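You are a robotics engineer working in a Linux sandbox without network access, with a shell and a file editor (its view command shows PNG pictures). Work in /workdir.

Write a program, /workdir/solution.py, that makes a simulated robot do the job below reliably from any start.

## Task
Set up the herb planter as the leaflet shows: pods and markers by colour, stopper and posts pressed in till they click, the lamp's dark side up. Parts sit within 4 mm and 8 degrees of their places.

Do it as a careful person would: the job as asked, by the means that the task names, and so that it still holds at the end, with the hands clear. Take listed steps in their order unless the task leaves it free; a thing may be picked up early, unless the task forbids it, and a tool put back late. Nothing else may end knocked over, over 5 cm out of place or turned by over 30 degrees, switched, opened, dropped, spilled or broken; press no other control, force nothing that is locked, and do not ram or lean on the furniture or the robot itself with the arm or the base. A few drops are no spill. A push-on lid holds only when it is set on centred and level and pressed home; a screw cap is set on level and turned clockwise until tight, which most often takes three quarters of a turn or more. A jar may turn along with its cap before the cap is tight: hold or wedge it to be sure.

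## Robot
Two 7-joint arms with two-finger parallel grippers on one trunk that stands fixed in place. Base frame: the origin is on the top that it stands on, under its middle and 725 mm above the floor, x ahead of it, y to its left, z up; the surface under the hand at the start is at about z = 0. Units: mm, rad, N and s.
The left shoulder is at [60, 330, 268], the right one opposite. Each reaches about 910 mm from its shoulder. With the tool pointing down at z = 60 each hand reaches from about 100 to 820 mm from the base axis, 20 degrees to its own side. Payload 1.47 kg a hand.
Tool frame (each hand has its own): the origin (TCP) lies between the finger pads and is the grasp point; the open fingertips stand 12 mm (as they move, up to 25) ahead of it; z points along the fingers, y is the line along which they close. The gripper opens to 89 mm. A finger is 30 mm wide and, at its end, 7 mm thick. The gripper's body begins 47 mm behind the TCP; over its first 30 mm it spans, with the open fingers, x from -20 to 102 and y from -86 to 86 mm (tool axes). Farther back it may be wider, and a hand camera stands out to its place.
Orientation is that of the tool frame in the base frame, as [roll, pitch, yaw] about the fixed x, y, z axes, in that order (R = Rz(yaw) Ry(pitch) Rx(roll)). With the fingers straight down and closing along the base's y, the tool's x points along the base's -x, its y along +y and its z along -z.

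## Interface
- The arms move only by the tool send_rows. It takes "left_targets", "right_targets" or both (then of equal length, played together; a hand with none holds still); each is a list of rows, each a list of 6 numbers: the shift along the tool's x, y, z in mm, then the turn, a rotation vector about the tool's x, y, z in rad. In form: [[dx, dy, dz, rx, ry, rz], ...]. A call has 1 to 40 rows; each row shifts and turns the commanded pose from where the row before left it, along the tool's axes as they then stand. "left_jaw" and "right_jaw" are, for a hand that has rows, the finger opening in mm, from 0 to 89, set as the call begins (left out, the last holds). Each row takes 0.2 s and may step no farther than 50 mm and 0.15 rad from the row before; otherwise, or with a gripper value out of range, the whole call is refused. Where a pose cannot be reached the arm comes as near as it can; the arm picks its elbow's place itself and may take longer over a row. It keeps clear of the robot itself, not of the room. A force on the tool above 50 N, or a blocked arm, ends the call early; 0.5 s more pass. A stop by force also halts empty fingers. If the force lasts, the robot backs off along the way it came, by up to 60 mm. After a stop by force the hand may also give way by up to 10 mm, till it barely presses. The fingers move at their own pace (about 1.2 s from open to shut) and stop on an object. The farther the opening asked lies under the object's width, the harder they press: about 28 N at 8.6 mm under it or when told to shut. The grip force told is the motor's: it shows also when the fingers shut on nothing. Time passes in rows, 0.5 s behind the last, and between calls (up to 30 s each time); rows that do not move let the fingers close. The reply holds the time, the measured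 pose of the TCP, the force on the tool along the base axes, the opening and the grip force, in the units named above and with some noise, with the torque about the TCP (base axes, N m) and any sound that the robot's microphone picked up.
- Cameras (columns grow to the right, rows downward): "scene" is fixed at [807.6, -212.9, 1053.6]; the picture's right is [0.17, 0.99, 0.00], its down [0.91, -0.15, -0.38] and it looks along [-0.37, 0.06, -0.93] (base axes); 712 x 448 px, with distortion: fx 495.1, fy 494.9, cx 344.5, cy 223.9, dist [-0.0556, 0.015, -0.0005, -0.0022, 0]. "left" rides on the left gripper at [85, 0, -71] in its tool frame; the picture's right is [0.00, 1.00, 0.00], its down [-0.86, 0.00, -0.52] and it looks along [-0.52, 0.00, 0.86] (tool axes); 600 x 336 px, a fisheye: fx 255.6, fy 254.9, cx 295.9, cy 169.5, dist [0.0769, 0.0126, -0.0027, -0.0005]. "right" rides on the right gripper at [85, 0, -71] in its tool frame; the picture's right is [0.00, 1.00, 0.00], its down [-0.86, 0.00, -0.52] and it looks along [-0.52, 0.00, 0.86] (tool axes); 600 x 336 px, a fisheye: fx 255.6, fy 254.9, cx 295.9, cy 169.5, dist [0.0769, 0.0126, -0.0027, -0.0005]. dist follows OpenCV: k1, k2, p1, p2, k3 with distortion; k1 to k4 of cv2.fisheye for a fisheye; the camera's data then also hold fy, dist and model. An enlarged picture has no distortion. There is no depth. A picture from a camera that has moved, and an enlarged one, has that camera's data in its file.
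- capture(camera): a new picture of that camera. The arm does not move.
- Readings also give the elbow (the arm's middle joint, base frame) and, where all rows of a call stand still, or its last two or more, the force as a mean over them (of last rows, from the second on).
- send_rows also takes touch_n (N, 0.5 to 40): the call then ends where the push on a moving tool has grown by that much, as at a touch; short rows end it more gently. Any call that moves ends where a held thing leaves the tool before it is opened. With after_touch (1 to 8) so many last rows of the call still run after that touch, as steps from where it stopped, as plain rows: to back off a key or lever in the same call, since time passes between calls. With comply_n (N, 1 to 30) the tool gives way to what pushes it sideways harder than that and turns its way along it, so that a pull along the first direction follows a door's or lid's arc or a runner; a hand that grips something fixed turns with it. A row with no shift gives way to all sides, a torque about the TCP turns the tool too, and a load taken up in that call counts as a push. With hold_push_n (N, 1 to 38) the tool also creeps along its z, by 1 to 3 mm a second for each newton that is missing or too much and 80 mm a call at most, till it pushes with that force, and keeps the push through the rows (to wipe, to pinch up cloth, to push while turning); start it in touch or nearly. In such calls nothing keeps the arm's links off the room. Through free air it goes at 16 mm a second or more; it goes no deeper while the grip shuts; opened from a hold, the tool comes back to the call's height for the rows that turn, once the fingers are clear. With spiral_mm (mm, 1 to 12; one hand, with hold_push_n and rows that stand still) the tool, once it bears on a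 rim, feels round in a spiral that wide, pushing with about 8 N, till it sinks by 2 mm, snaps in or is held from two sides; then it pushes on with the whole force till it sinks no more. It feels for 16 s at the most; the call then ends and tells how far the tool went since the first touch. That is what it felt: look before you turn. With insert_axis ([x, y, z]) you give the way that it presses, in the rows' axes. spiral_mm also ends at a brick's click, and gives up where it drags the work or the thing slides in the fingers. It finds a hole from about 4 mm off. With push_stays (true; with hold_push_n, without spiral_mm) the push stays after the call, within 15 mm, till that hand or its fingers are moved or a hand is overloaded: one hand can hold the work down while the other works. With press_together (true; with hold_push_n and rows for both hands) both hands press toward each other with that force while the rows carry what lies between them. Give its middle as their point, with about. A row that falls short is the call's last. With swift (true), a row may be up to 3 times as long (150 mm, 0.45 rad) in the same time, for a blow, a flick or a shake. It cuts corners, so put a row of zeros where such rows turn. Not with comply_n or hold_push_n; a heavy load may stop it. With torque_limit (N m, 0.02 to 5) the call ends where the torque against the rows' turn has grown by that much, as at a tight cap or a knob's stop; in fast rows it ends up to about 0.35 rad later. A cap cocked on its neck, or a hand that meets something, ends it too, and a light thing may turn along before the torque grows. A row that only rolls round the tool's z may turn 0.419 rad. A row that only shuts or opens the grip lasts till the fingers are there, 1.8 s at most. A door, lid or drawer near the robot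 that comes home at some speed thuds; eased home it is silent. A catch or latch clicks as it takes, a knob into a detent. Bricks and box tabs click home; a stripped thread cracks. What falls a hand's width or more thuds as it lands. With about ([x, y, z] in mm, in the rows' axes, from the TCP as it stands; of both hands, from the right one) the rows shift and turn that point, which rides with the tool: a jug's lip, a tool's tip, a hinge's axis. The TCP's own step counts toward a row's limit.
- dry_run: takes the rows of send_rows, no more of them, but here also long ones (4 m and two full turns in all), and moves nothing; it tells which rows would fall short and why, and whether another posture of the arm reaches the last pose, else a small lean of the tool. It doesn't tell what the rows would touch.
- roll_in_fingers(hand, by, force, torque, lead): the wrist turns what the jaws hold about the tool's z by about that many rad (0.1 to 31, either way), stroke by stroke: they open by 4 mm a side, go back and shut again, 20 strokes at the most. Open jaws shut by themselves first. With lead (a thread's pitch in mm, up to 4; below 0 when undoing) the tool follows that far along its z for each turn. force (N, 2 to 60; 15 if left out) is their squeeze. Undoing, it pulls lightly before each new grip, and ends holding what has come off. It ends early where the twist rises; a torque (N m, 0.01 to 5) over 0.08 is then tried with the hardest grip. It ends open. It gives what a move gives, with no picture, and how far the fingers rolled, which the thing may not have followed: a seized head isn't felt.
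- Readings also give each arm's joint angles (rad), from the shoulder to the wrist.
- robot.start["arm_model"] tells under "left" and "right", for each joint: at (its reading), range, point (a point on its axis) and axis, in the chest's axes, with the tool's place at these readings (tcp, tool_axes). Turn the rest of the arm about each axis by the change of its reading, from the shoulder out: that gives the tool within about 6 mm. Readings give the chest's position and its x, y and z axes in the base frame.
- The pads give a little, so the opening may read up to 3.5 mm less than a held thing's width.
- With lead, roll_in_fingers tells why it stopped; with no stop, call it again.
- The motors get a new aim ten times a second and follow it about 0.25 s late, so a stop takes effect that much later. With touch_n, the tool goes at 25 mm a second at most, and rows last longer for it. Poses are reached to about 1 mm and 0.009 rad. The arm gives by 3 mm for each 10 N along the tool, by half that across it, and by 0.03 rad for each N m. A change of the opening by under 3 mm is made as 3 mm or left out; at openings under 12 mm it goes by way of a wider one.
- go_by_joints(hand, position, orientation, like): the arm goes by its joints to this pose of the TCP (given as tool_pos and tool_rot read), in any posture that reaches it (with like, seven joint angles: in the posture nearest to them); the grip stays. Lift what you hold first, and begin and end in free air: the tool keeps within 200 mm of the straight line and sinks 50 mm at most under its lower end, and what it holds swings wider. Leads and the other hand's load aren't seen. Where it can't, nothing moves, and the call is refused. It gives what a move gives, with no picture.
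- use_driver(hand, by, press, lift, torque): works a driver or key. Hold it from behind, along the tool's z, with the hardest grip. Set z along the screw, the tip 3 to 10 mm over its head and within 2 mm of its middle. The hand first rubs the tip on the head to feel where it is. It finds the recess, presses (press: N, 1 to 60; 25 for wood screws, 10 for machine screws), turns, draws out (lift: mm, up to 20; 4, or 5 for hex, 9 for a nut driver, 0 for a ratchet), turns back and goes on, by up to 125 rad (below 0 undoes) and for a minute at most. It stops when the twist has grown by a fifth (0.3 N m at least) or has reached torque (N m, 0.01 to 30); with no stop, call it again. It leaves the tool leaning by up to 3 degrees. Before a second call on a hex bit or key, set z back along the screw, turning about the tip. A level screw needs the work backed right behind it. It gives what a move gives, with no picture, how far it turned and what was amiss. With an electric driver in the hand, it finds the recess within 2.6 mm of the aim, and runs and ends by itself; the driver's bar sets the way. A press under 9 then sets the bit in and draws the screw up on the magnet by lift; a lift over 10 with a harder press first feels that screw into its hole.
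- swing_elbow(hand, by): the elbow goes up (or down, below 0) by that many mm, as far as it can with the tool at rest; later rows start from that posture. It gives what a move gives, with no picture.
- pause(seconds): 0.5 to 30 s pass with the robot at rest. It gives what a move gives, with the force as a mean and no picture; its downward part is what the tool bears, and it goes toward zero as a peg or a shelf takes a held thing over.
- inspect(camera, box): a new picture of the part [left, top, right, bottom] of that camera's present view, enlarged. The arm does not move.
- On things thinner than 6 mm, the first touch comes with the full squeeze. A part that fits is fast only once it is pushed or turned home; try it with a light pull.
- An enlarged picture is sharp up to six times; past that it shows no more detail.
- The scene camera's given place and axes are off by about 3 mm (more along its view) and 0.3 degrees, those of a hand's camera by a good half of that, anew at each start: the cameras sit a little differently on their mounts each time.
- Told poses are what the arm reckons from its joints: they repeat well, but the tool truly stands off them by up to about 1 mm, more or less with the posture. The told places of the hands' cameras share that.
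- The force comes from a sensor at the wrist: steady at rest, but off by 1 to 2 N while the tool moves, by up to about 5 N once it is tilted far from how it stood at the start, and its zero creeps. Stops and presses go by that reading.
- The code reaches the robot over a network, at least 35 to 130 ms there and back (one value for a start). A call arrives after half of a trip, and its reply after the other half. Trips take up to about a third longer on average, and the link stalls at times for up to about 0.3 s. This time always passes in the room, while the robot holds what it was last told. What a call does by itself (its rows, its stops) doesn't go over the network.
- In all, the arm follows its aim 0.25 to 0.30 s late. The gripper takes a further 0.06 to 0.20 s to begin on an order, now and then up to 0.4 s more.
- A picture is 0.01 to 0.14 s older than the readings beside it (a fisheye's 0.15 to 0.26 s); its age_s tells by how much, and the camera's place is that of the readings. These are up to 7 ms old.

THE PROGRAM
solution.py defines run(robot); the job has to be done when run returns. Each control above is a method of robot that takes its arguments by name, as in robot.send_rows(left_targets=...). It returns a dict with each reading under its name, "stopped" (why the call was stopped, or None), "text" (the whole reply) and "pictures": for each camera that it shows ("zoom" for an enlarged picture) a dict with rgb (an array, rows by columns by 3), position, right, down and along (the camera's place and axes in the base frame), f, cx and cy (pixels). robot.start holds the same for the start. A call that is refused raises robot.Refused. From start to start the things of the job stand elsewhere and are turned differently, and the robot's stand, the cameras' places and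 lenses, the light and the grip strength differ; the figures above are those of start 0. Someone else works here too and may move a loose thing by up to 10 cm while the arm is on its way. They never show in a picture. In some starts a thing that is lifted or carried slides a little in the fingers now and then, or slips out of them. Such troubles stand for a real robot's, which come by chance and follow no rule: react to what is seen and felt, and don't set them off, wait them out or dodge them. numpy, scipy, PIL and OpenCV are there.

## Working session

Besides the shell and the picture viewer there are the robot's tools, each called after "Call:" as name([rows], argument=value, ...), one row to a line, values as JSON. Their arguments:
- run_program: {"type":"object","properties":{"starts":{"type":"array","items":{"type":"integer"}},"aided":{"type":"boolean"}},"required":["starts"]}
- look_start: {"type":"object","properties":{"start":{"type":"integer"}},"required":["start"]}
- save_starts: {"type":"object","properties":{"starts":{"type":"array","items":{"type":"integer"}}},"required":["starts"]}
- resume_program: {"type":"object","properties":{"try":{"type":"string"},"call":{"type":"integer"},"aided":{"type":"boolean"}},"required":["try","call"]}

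Start 0 reads:
time_s: 0.0
left_tool_pos: [462.7, -4.5, 361.4]
left_tool_rot: [3.141, 0.0, 3.141]
left_contact_force: [0.0, 0.0, 0.0]
left_moment: [0.0, 0.0, 0.0]
left_grip_width: 88.8
left_grip_force: 0.1
left_joint angles: [0.525, 0.175, 0.192, 1.449, -0.033, 1.522, -2.426]
left_elbow: [143.1, 270.0, 548.1]
right_tool_pos: [400.2, -353.1, 279.7]
right_tool_rot: [3.141, -0.002, 3.142]
right_contact_force: [0.0, 0.0, 0.0]
right_moment: [0.0, 0.0, 0.0]
right_grip_width: 88.8
right_grip_force: 0.0
right_joint angles: [1.203, -0.908, -0.888, 2.283, -0.658, 1.546, -2.569]
right_elbow: [22.1, -541.0, 474.1]
chest position: [0.2, -0.1, 268.0]
chest axes: [[1.0, 0.0, 0.0], [0.0, 1.0, 0.0], [0.0, 0.0, 1.0]]
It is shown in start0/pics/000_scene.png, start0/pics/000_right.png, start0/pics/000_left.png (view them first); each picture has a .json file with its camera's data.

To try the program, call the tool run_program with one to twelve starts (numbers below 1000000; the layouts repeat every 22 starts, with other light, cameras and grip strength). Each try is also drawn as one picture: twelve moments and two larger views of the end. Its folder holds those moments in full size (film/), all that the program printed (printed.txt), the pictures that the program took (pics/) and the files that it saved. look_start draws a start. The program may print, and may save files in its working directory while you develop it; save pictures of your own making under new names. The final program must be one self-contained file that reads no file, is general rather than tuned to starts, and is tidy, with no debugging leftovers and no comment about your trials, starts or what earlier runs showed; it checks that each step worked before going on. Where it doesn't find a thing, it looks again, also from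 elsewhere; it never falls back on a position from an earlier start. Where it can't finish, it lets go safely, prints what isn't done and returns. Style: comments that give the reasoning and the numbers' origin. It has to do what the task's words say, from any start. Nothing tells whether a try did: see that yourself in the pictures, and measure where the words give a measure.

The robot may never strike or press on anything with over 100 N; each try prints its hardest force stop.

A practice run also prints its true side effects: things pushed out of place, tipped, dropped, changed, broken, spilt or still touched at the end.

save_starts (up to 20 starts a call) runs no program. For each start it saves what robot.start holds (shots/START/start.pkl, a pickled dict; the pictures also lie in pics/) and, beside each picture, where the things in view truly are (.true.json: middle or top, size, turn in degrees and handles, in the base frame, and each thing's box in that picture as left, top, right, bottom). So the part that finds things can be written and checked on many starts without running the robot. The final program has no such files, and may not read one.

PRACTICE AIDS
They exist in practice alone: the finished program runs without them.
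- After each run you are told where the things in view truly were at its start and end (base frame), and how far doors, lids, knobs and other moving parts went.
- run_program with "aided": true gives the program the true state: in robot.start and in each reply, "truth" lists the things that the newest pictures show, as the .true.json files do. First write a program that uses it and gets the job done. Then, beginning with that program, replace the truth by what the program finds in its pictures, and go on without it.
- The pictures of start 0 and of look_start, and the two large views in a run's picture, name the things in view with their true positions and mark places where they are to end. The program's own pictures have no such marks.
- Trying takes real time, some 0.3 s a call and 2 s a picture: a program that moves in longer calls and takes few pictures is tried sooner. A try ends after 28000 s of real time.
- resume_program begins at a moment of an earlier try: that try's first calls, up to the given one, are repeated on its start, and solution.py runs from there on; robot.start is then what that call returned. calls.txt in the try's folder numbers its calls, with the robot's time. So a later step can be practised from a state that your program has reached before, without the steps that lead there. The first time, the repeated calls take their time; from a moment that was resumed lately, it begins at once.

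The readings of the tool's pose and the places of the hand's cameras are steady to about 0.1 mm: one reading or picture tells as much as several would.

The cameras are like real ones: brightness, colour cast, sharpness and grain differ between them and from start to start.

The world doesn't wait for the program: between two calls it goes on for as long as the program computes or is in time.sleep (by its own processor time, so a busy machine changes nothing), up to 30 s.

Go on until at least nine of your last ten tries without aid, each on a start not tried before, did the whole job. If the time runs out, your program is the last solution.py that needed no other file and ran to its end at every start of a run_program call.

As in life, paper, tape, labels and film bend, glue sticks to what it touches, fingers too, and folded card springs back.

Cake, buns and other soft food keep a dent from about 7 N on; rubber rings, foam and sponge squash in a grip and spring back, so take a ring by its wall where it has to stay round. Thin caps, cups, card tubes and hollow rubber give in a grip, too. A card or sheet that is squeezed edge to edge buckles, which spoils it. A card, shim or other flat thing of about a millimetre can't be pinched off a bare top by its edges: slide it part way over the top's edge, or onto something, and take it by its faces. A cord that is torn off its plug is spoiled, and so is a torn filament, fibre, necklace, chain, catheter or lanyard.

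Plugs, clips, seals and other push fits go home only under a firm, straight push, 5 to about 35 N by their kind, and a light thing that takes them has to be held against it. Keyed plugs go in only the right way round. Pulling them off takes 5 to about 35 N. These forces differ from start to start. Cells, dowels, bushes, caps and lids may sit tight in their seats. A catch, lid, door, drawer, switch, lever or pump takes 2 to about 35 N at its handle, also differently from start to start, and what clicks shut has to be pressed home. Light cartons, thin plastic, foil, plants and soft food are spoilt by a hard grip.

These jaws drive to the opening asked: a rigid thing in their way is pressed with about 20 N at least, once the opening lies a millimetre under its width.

```bash
cd /workdir; ls -laR . | head -50; cat start0/pics/*.json; nproc; free -g
```

```text
.:
total 16
drwxr-xr-x  4 agent agent 4096 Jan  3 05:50 .
drwxr-xr-x 22 root  root  4096 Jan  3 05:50 ..
drwxr-xr-x  2 agent agent 4096 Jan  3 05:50 pics
drwxr-xr-x  3 agent agent 4096 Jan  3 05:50 start0

./pics:
total 8
drwxr-xr-x 2 agent agent 4096 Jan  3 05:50 .
drwxr-xr-x 4 agent agent 4096 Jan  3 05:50 ..

./start0:
total 12
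drwxr-xr-x 3 agent agent 4096 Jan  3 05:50 .
drwxr-xr-x 4 agent agent 4096 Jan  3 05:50 ..
drwxr-xr-x 2 agent agent 4096 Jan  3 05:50 pics

./start0/pics:
total 1148
drwxr-xr-x 2 agent agent   4096 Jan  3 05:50 .
drwxr-xr-x 3 agent agent   4096 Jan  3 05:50 ..
-rw-r--r-- 1 agent agent    264 Jan  1  1970 000_left.json
-rw-r--r-- 1 agent agent 346080 Jan  1  1970 000_left.png
-rw-r--r-- 1 agent agent    267 Jan  1  1970 000_right.json
-rw-r--r-- 1 agent agent 345307 Jan  1  1970 000_right.png
-rw-r--r-- 1 agent agent    274 Jan  1  1970 000_scene.json
-rw-r--r-- 1 agent agent 454900 Jan  1  1970 000_scene.png
{"position": [378.0, -4.3, 431.4], "right": [0.0004, 1.0, 0.0012], "down": [0.856, -0.0009, 0.517], "along": [0.517, 0.0009, -0.856], "f": 255.6, "cx": 295.9, "cy": 169.5, "fy": 254.9, "dist": [0.0769, 0.0126, -0.0027, -0.0005], "model": "fisheye", "age_s": 0.192}{"position": [315.5, -353.8, 349.7], "right": [0.0, 1.0, 0.0005], "down": [0.8568, -0.0003, 0.5156], "along": [0.5156, 0.0004, -0.8568], "f": 255.6, "cx": 295.9, "cy": 169.5, "fy": 254.9, "dist": [0.0769, 0.0126, -0.0027, -0.0005], "model": "fisheye", "age_s": 0.184}{"position": [807.6, -212.9, 1053.6], "right": [0.1652, 0.9863, 0.0], "down": [0.9135, -0.153, -0.3769], "along": [-0.3717, 0.0623, -0.9262], "f": 495.1, "cx": 344.5, "cy": 223.9, "fy": 494.9, "dist": [-0.0556, 0.015, -0.0005, -0.0022, 0], "model": "radial", "age_s": 0.123}2
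               total        used        free      shared  buff/cache   available
Mem:               3           0           3           0           0           3
Swap:              0           0           0
```

View /workdir/start0/pics/000_scene.png

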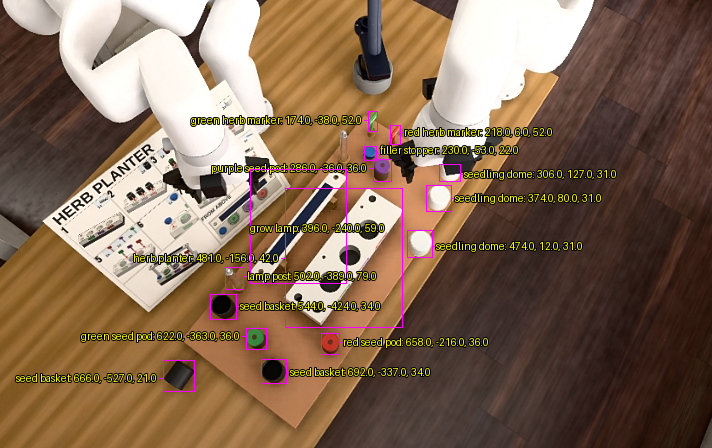

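View /workdir/start0/pics/000_right.png

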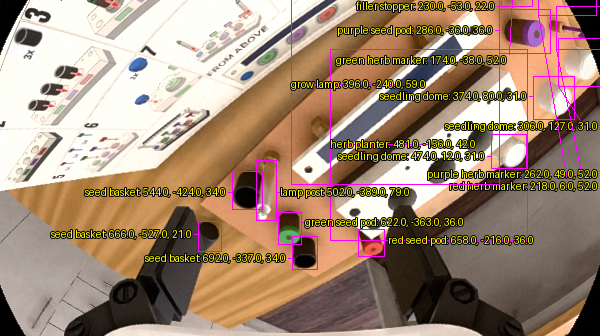

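View /workdir/start0/pics/000_left.png

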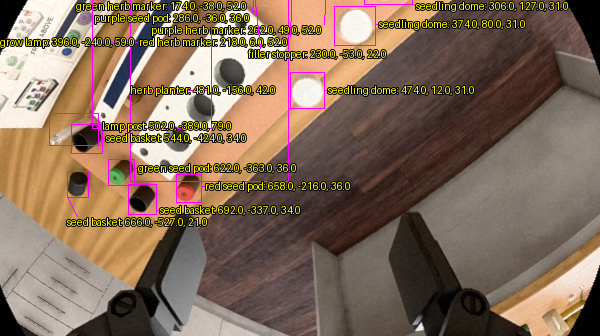

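Call:
save_starts(starts=[0,1,2,3,4,5,6,7,8,9,10,11,12,13,14,15,16,17,18,19])

```text
shots/0: start.pkl, pics/000_scene.true.json, pics/000_right.true.json, pics/000_left.true.json
shots/1: start.pkl, pics/000_scene.true.json, pics/000_right.true.json, pics/000_left.true.json
shots/2: start.pkl, pics/000_scene.true.json, pics/000_right.true.json, pics/000_left.true.json
shots/3: start.pkl, pics/000_scene.true.json, pics/000_right.true.json, pics/000_left.true.json
shots/4: start.pkl, pics/000_scene.true.json, pics/000_right.true.json, pics/000_left.true.json
shots/5: start.pkl, pics/000_scene.true.json, pics/000_right.true.json, pics/000_left.true.json
shots/6: start.pkl, pics/000_scene.true.json, pics/000_right.true.json, pics/000_left.true.json
shots/7: start.pkl, pics/000_scene.true.json, pics/000_right.true.json, pics/000_left.true.json
shots/8: start.pkl, pics/000_scene.true.json, pics/000_right.true.json, pics/000_left.true.json
shots/9: start.pkl, pics/000_scene.true.json, pics/000_right.true.json, pics/000_left.true.json
shots/10: start.pkl, pics/000_scene.true.json, pics/000_right.true.json, pics/000_left.true.json
shots/11: start.pkl, pics/000_scene.true.json, pics/000_right.true.json, pics/000_left.true.json
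shots/12: start.pkl, pics/000_scene.true.json, pics/000_right.true.json, pics/000_left.true.json
shots/13: start.pkl, pics/000_scene.true.json, pics/000_right.true.json, pics/000_left.true.json
shots/14: start.pkl, pics/000_scene.true.json, pics/000_right.true.json, pics/000_left.true.json
shots/15: start.pkl, pics/000_scene.true.json, pics/000_right.true.json, pics/000_left.true.json
shots/16: start.pkl, pics/000_scene.true.json, pics/000_right.true.json, pics/000_left.true.json
shots/17: start.pkl, pics/000_scene.true.json, pics/000_right.true.json, pics/000_left.true.json
shots/18: start.pkl, pics/000_scene.true.json, pics/000_right.true.json, pics/000_left.true.json
shots/19: start.pkl, pics/000_scene.true.json, pics/000_right.true.json, pics/000_left.true.json
```

```bash
cd /workdir; ls -R shots | head -30; cat shots/0/pics/*scene.true.json; python -V; python -c "import cv2, scipy, numpy; print(cv2.__version__, scipy.__version__, numpy.__version__)"; pip list 2>/dev/null
```

```text
shots:
0
1
10
11
12
13
14
15
16
17
18
19
2
3
4
5
6
7
8
9

shots/0:
pics
start.pkl

shots/0/pics:
000_left.json
000_left.png
000_left.true.json
{"time_s": 0.0, "things": [{"name": "herb planter", "centre": [481.0, -156.0, 42.0], "size": [300.0, 90.0, 60.0], "yaw": 135.0, "tilt": 0, "foot_top_z": [12.0, 72.0], "box": [285, 188, 402, 327]}, {"name": "seed basket", "centre": [692.0, -337.0, 34.0], "size": [44.0, 44.0, 44.0], "yaw": 168.0, "tilt": 0, "foot_top_z": [12.0, 56.0], "box": [261, 359, 286, 383]}, {"name": "green seed pod", "centre": [622.0, -363.0, 36.0], "size": [36.0, 36.0, 48.0], "yaw": 163.0, "tilt": 0, "foot_top_z": [12.0, 60.0], "box": [246, 328, 266, 349]}, {"name": "seedling dome", "centre": [474.0, 12.0, 31.0], "size": [52.0, 52.0, 37.0], "yaw": 73.0, "tilt": 0, "foot_top_z":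 [12.0, 49.0], "box": [407, 230, 432, 257]}, {"name": "green herb marker", "centre": [174.0, -38.0, 52.0], "size": [32.0, 6.0, 80.0], "yaw": 135.0, "tilt": 0, "foot_top_z": [12.0, 92.0], "box": [368, 111, 377, 131]}, {"name": "seed basket", "centre": [666.0, -527.0, 21.0], "size": [44.0, 44.0, 44.0], "yaw": 48.0, "tilt": 90, "foot_top_z": [-6.0, 48.0], "box": [163, 360, 194, 391]}, {"name": "purple seed pod", "centre": [286.0, -36.0, 36.0], "size": [36.0, 36.0, 48.0], "yaw": 103.0, "tilt": 0, "foot_top_z": [12.0, 60.0], "box": [373, 159, 391, 181]}, {"name": "seedling dome", "centre": [306.0, 127.0, 31.0], "size": [52.0, 52.0, 37.0], "yaw": 134.0, "tilt": 0, "foot_top_z": [12.0, 49.0], "box": [439, 164, 460, 181]}, {"name": "purple herb marker", "centre": [262.0, 49.0, 52.0], "size": [32.0, 6.0, 80.0], "yaw": 135.0, "tilt": 0, "foot_top_z": [12.0, 92.0]}, {"name": "seed basket", "centre": [544.0, -424.0, 34.0], "size": [44.0, 44.0, 44.0], "yaw": 135.0, "tilt": 0, "foot_top_z": [12.0, 56.0], "box": [210, 294, 236, 319]}, {"name": "red seed pod", "centre": [658.0, -216.0, 36.0], "size": [36.0, 36.0, 48.0], "yaw": 73.0, "tilt": 0, "foot_top_z": [12.0, 60.0], "box": [321, 333, 339, 354]}, {"name": "seedling dome", "centre": [374.0, 80.0, 31.0], "size": [52.0, 52.0, 37.0], "yaw": -28.0, "tilt": 0, "foot_top_z": [12.0, 49.0], "box": [426, 185, 451, 211]}, {"name": "red herb marker", "centre": [218.0, 6.0, 52.0], "size": [32.0, 6.0, 80.0], "yaw": 135.0, "tilt": 0, "foot_top_z": [12.0, 92.0], "box": [390, 125, 400, 144]}, {"name": "grow lamp", "centre": [396.0, -240.0, 59.0], "size": [296.0, 36.0, 13.0], "yaw": 135.0, "tilt": 0, "foot_top_z": [52.0, 65.0], "box": [250, 169, 346, 283]}, {"name": "filler stopper", "centre": [230.0, -53.0, 22.0], "size": [30.0, 30.0, 20.0], "yaw":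 135.0, "tilt": 0, "foot_top_z": [12.0, 32.0], "box": [364, 146, 376, 160]}, {"name": "lamp post", "centre": [502.0, -389.0, 79.0], "size": [16.0, 16.0, 134.0], "yaw": 135.0, "tilt": 0, "foot_top_z": [12.0, 146.0], "box": [225, 267, 243, 289]}]}Python 3.13.15
4.12.0 1.16.1 2.3.5
```

Call:
save_starts(starts=[20,21,22,23,24,25,26,27,28,29,30,31,32,33,34,35,36,37,38,39])

```text
shots/20: start.pkl, pics/000_scene.true.json, pics/000_right.true.json, pics/000_left.true.json
shots/21: start.pkl, pics/000_scene.true.json, pics/000_right.true.json, pics/000_left.true.json
shots/22: start.pkl, pics/000_scene.true.json, pics/000_right.true.json, pics/000_left.true.json
shots/23: start.pkl, pics/000_scene.true.json, pics/000_right.true.json, pics/000_left.true.json
shots/24: start.pkl, pics/000_scene.true.json, pics/000_right.true.json, pics/000_left.true.json
shots/25: start.pkl, pics/000_scene.true.json, pics/000_right.true.json, pics/000_left.true.json
shots/26: start.pkl, pics/000_scene.true.json, pics/000_right.true.json, pics/000_left.true.json
shots/27: start.pkl, pics/000_scene.true.json, pics/000_right.true.json, pics/000_left.true.json
shots/28: start.pkl, pics/000_scene.true.json, pics/000_right.true.json, pics/000_left.true.json
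shots/29: start.pkl, pics/000_scene.true.json, pics/000_right.true.json, pics/000_left.true.json
shots/30: start.pkl, pics/000_scene.true.json, pics/000_right.true.json, pics/000_left.true.json
shots/31: start.pkl, pics/000_scene.true.json, pics/000_right.true.json, pics/000_left.true.json
shots/32: start.pkl, pics/000_scene.true.json, pics/000_right.true.json, pics/000_left.true.json
shots/33: start.pkl, pics/000_scene.true.json, pics/000_right.true.json, pics/000_left.true.json
shots/34: start.pkl, pics/000_scene.true.json, pics/000_right.true.json, pics/000_left.true.json
shots/35: start.pkl, pics/000_scene.true.json, pics/000_right.true.json, pics/000_left.true.json
shots/36: start.pkl, pics/000_scene.true.json, pics/000_right.true.json, pics/000_left.true.json
shots/37: start.pkl, pics/000_scene.true.json, pics/000_right.true.json, pics/000_left.true.json
shots/38: start.pkl, pics/000_scene.true.json, pics/000_right.true.json, pics/000_left.true.json
shots/39: start.pkl, pics/000_scene.true.json, pics/000_right.true.json, pics/000_left.true.json
```

```bash
cd /workdir; mkdir -p tmp; cat > tmp/mont.py <<'E'
import pickle, numpy as np, cv2, json
d=pickle.load(open('shots/0/start.pkl','rb'))
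for k,v in d.items():
    if k!='pictures': print(k, v)
for k,v in d['pictures'].items():
    print(k,{a:(b if a!='rgb' else b.shape) for a,b in v.items()})
for g in range(0,24,6):
    ims=[pickle.load(open(f'shots/{i}/start.pkl','rb'))['pictures']['scene']['rgb'] for i in range(g,g+6)]
    m=np.vstack([np.hstack(ims[i:i+2]) for i in range(0,6,2)])
    cv2.imwrite(f'tmp/m{g}.png',m[:,:,::-1])
E
python tmp/mont.py
```

```text
stopped None
text time_s: 0.0
left_tool_pos: [462.7, -4.5, 361.4]
left_tool_rot: [3.141, 0.0, 3.141]
left_contact_force: [0.0, 0.0, 0.0]
left_moment: [0.0, 0.0, 0.0]
left_grip_width: 88.8
left_grip_force: 0.1
left_joint angles: [0.525, 0.175, 0.192, 1.449, -0.033, 1.522, -2.426]
left_elbow: [143.1, 270.0, 548.1]
right_tool_pos: [400.2, -353.1, 279.7]
right_tool_rot: [3.141, -0.002, 3.142]
right_contact_force: [0.0, 0.0, 0.0]
right_moment: [0.0, 0.0, 0.0]
right_grip_width: 88.8
right_grip_force: 0.0
right_joint angles: [1.203, -0.908, -0.888, 2.283, -0.658, 1.546, -2.569]
right_elbow: [22.1, -541.0, 474.1]
chest position: [0.2, -0.1, 268.0]
chest axes: [[1.0, 0.0, 0.0], [0.0, 1.0, 0.0], [0.0, 0.0, 1.0]]
time_s 0.0
left_tool_pos [462.7, -4.5, 361.4]
left_tool_rot [3.141, 0.0, 3.141]
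left_contact_force [0.0, 0.0, 0.0]
left_moment [0.0, 0.0, 0.0]
left_grip_width 88.8
left_grip_force 0.1
left_joint angles [0.525, 0.175, 0.192, 1.449, -0.033, 1.522, -2.426]
left_elbow [143.1, 270.0, 548.1]
right_tool_pos [400.2, -353.1, 279.7]
right_tool_rot [3.141, -0.002, 3.142]
right_contact_force [0.0, 0.0, 0.0]
right_moment [0.0, 0.0, 0.0]
right_grip_width 88.8
right_grip_force 0.0
right_joint angles [1.203, -0.908, -0.888, 2.283, -0.658, 1.546, -2.569]
right_elbow [22.1, -541.0, 474.1]
chest position [0.2, -0.1, 268.0]
chest axes [[1.0, 0.0, 0.0], [0.0, 1.0, 0.0], [0.0, 0.0, 1.0]]
arm_model {'left': {'at': [0.52482, 0.17383, 0.19251, 1.44932, -0.03386, 1.5221, -2.42583], 'range': [[-3.05433, 3.05433], [-2.02458, 2.05949], [-3.05433, 3.05433], [-0.05236, 3.15905], [-3.05433, 3.05433], [-1.65806, 3.10669], [-3.05433, 3.05433]], 'point': [[60.0, 330.0, 0.0], [60.0, 330.0, 0.0], [103.8, 304.6, 288.6], [142.7, 270.5, 279.7], [405.4, 45.4, 340.3], [405.4, 45.4, 340.3], [462.7, -4.4, 243.2]], 'axis': [[0.0, 0.0, -1.0], [0.501, 0.8654, 0.0], [-0.1497, 0.0866, -0.9849], [0.6549, 0.755, -0.0331], [-0.7535, 0.6557, 0.0491], [0.6565, 0.7544, 0.0007], [-0.0002, -0.0007, 1.0]], 'slides': [False, False, False, False, False, False, False], 'tcp': [462.7, -4.3, 93.4], 'tool_axes': [[-1.0, 0.0004, -0.0002], [0.0004, 1.0, 0.0007], [0.0002, 0.0007, -1.0]]}, 'right': {'at': [1.20166, -0.90757, -0.88855, 2.28307, -0.65764, 1.54584, -2.56825], 'range': [[-3.05433, 3.05433], [-2.02458, 2.05949], [-3.05433, 3.05433], [-0.05236, 3.15905], [-3.05433, 3.05433], [-1.65806, 3.10669], [-3.05433, 3.05433]], 'point': [[60.0, -330.0, 0.0], [60.0, -330.0, 0.0], [-23.3, -545.3, 180.4], [22.1, -541.0, 206.5], [336.7, -394.2, 258.8], [336.7, -394.2, 258.8], [400.4, -353.0, 161.7]], 'axis': [[0.0, 0.0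, 1.0], [-0.9326, 0.3608, 0.0], [-0.2843, -0.735, 0.6156], [-0.4156, 0.6731, 0.6117], [0.8397, 0.5424, -0.0263], [-0.5426, 0.84, 0.0008], [-0.0015, -0.0001, -1.0]], 'slides': [False, False, False, False, False, False, False], 'tcp': [400.2, -353.0, 11.9], 'tool_axes': [[-1.0, -0.0002, 0.0015], [-0.0002, 1.0, -0.0001], [-0.0015, -0.0001, -1.0]]}}
scene {'position': array([ 807.6, -212.9, 1053.6]), 'right': array([0.1652, 0.9863, 0.    ]), 'down': array([ 0.9135, -0.153 , -0.3769]), 'along': array([-0.3717,  0.0623, -0.9262]), 'f': 495.1, 'cx': 344.5, 'cy': 223.9, 'fy': 494.9, 'dist': array([-0.0556,  0.015 , -0.0005, -0.0022,  0.    ]), 'model': 'radial', 'age_s': 0.123, 'rgb': (448, 712, 3)}
right {'position': array([ 315.5, -353.8,  349.7]), 'right': array([0.e+00, 1.e+00, 5.e-04]), 'down': array([ 8.568e-01, -3.000e-04,  5.156e-01]), 'along': array([ 5.156e-01,  4.000e-04, -8.568e-01]), 'f': 255.6, 'cx': 295.9, 'cy': 169.5, 'fy': 254.9, 'dist': array([ 0.0769,  0.0126, -0.0027, -0.0005]), 'model': 'fisheye', 'age_s': 0.184, 'rgb': (336, 600, 3)}
left {'position': array([378. ,  -4.3, 431.4]), 'right': array([4.0e-04, 1.0e+00, 1.2e-03]), 'down': array([ 0.856 , -0.0009,  0.517 ]), 'along': array([ 0.517 ,  0.0009, -0.856 ]), 'f': 255.6, 'cx': 295.9, 'cy': 169.5, 'fy': 254.9, 'dist': array([ 0.0769,  0.0126, -0.0027, -0.0005]), 'model': 'fisheye', 'age_s': 0.192, 'rgb': (336, 600, 3)}
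```

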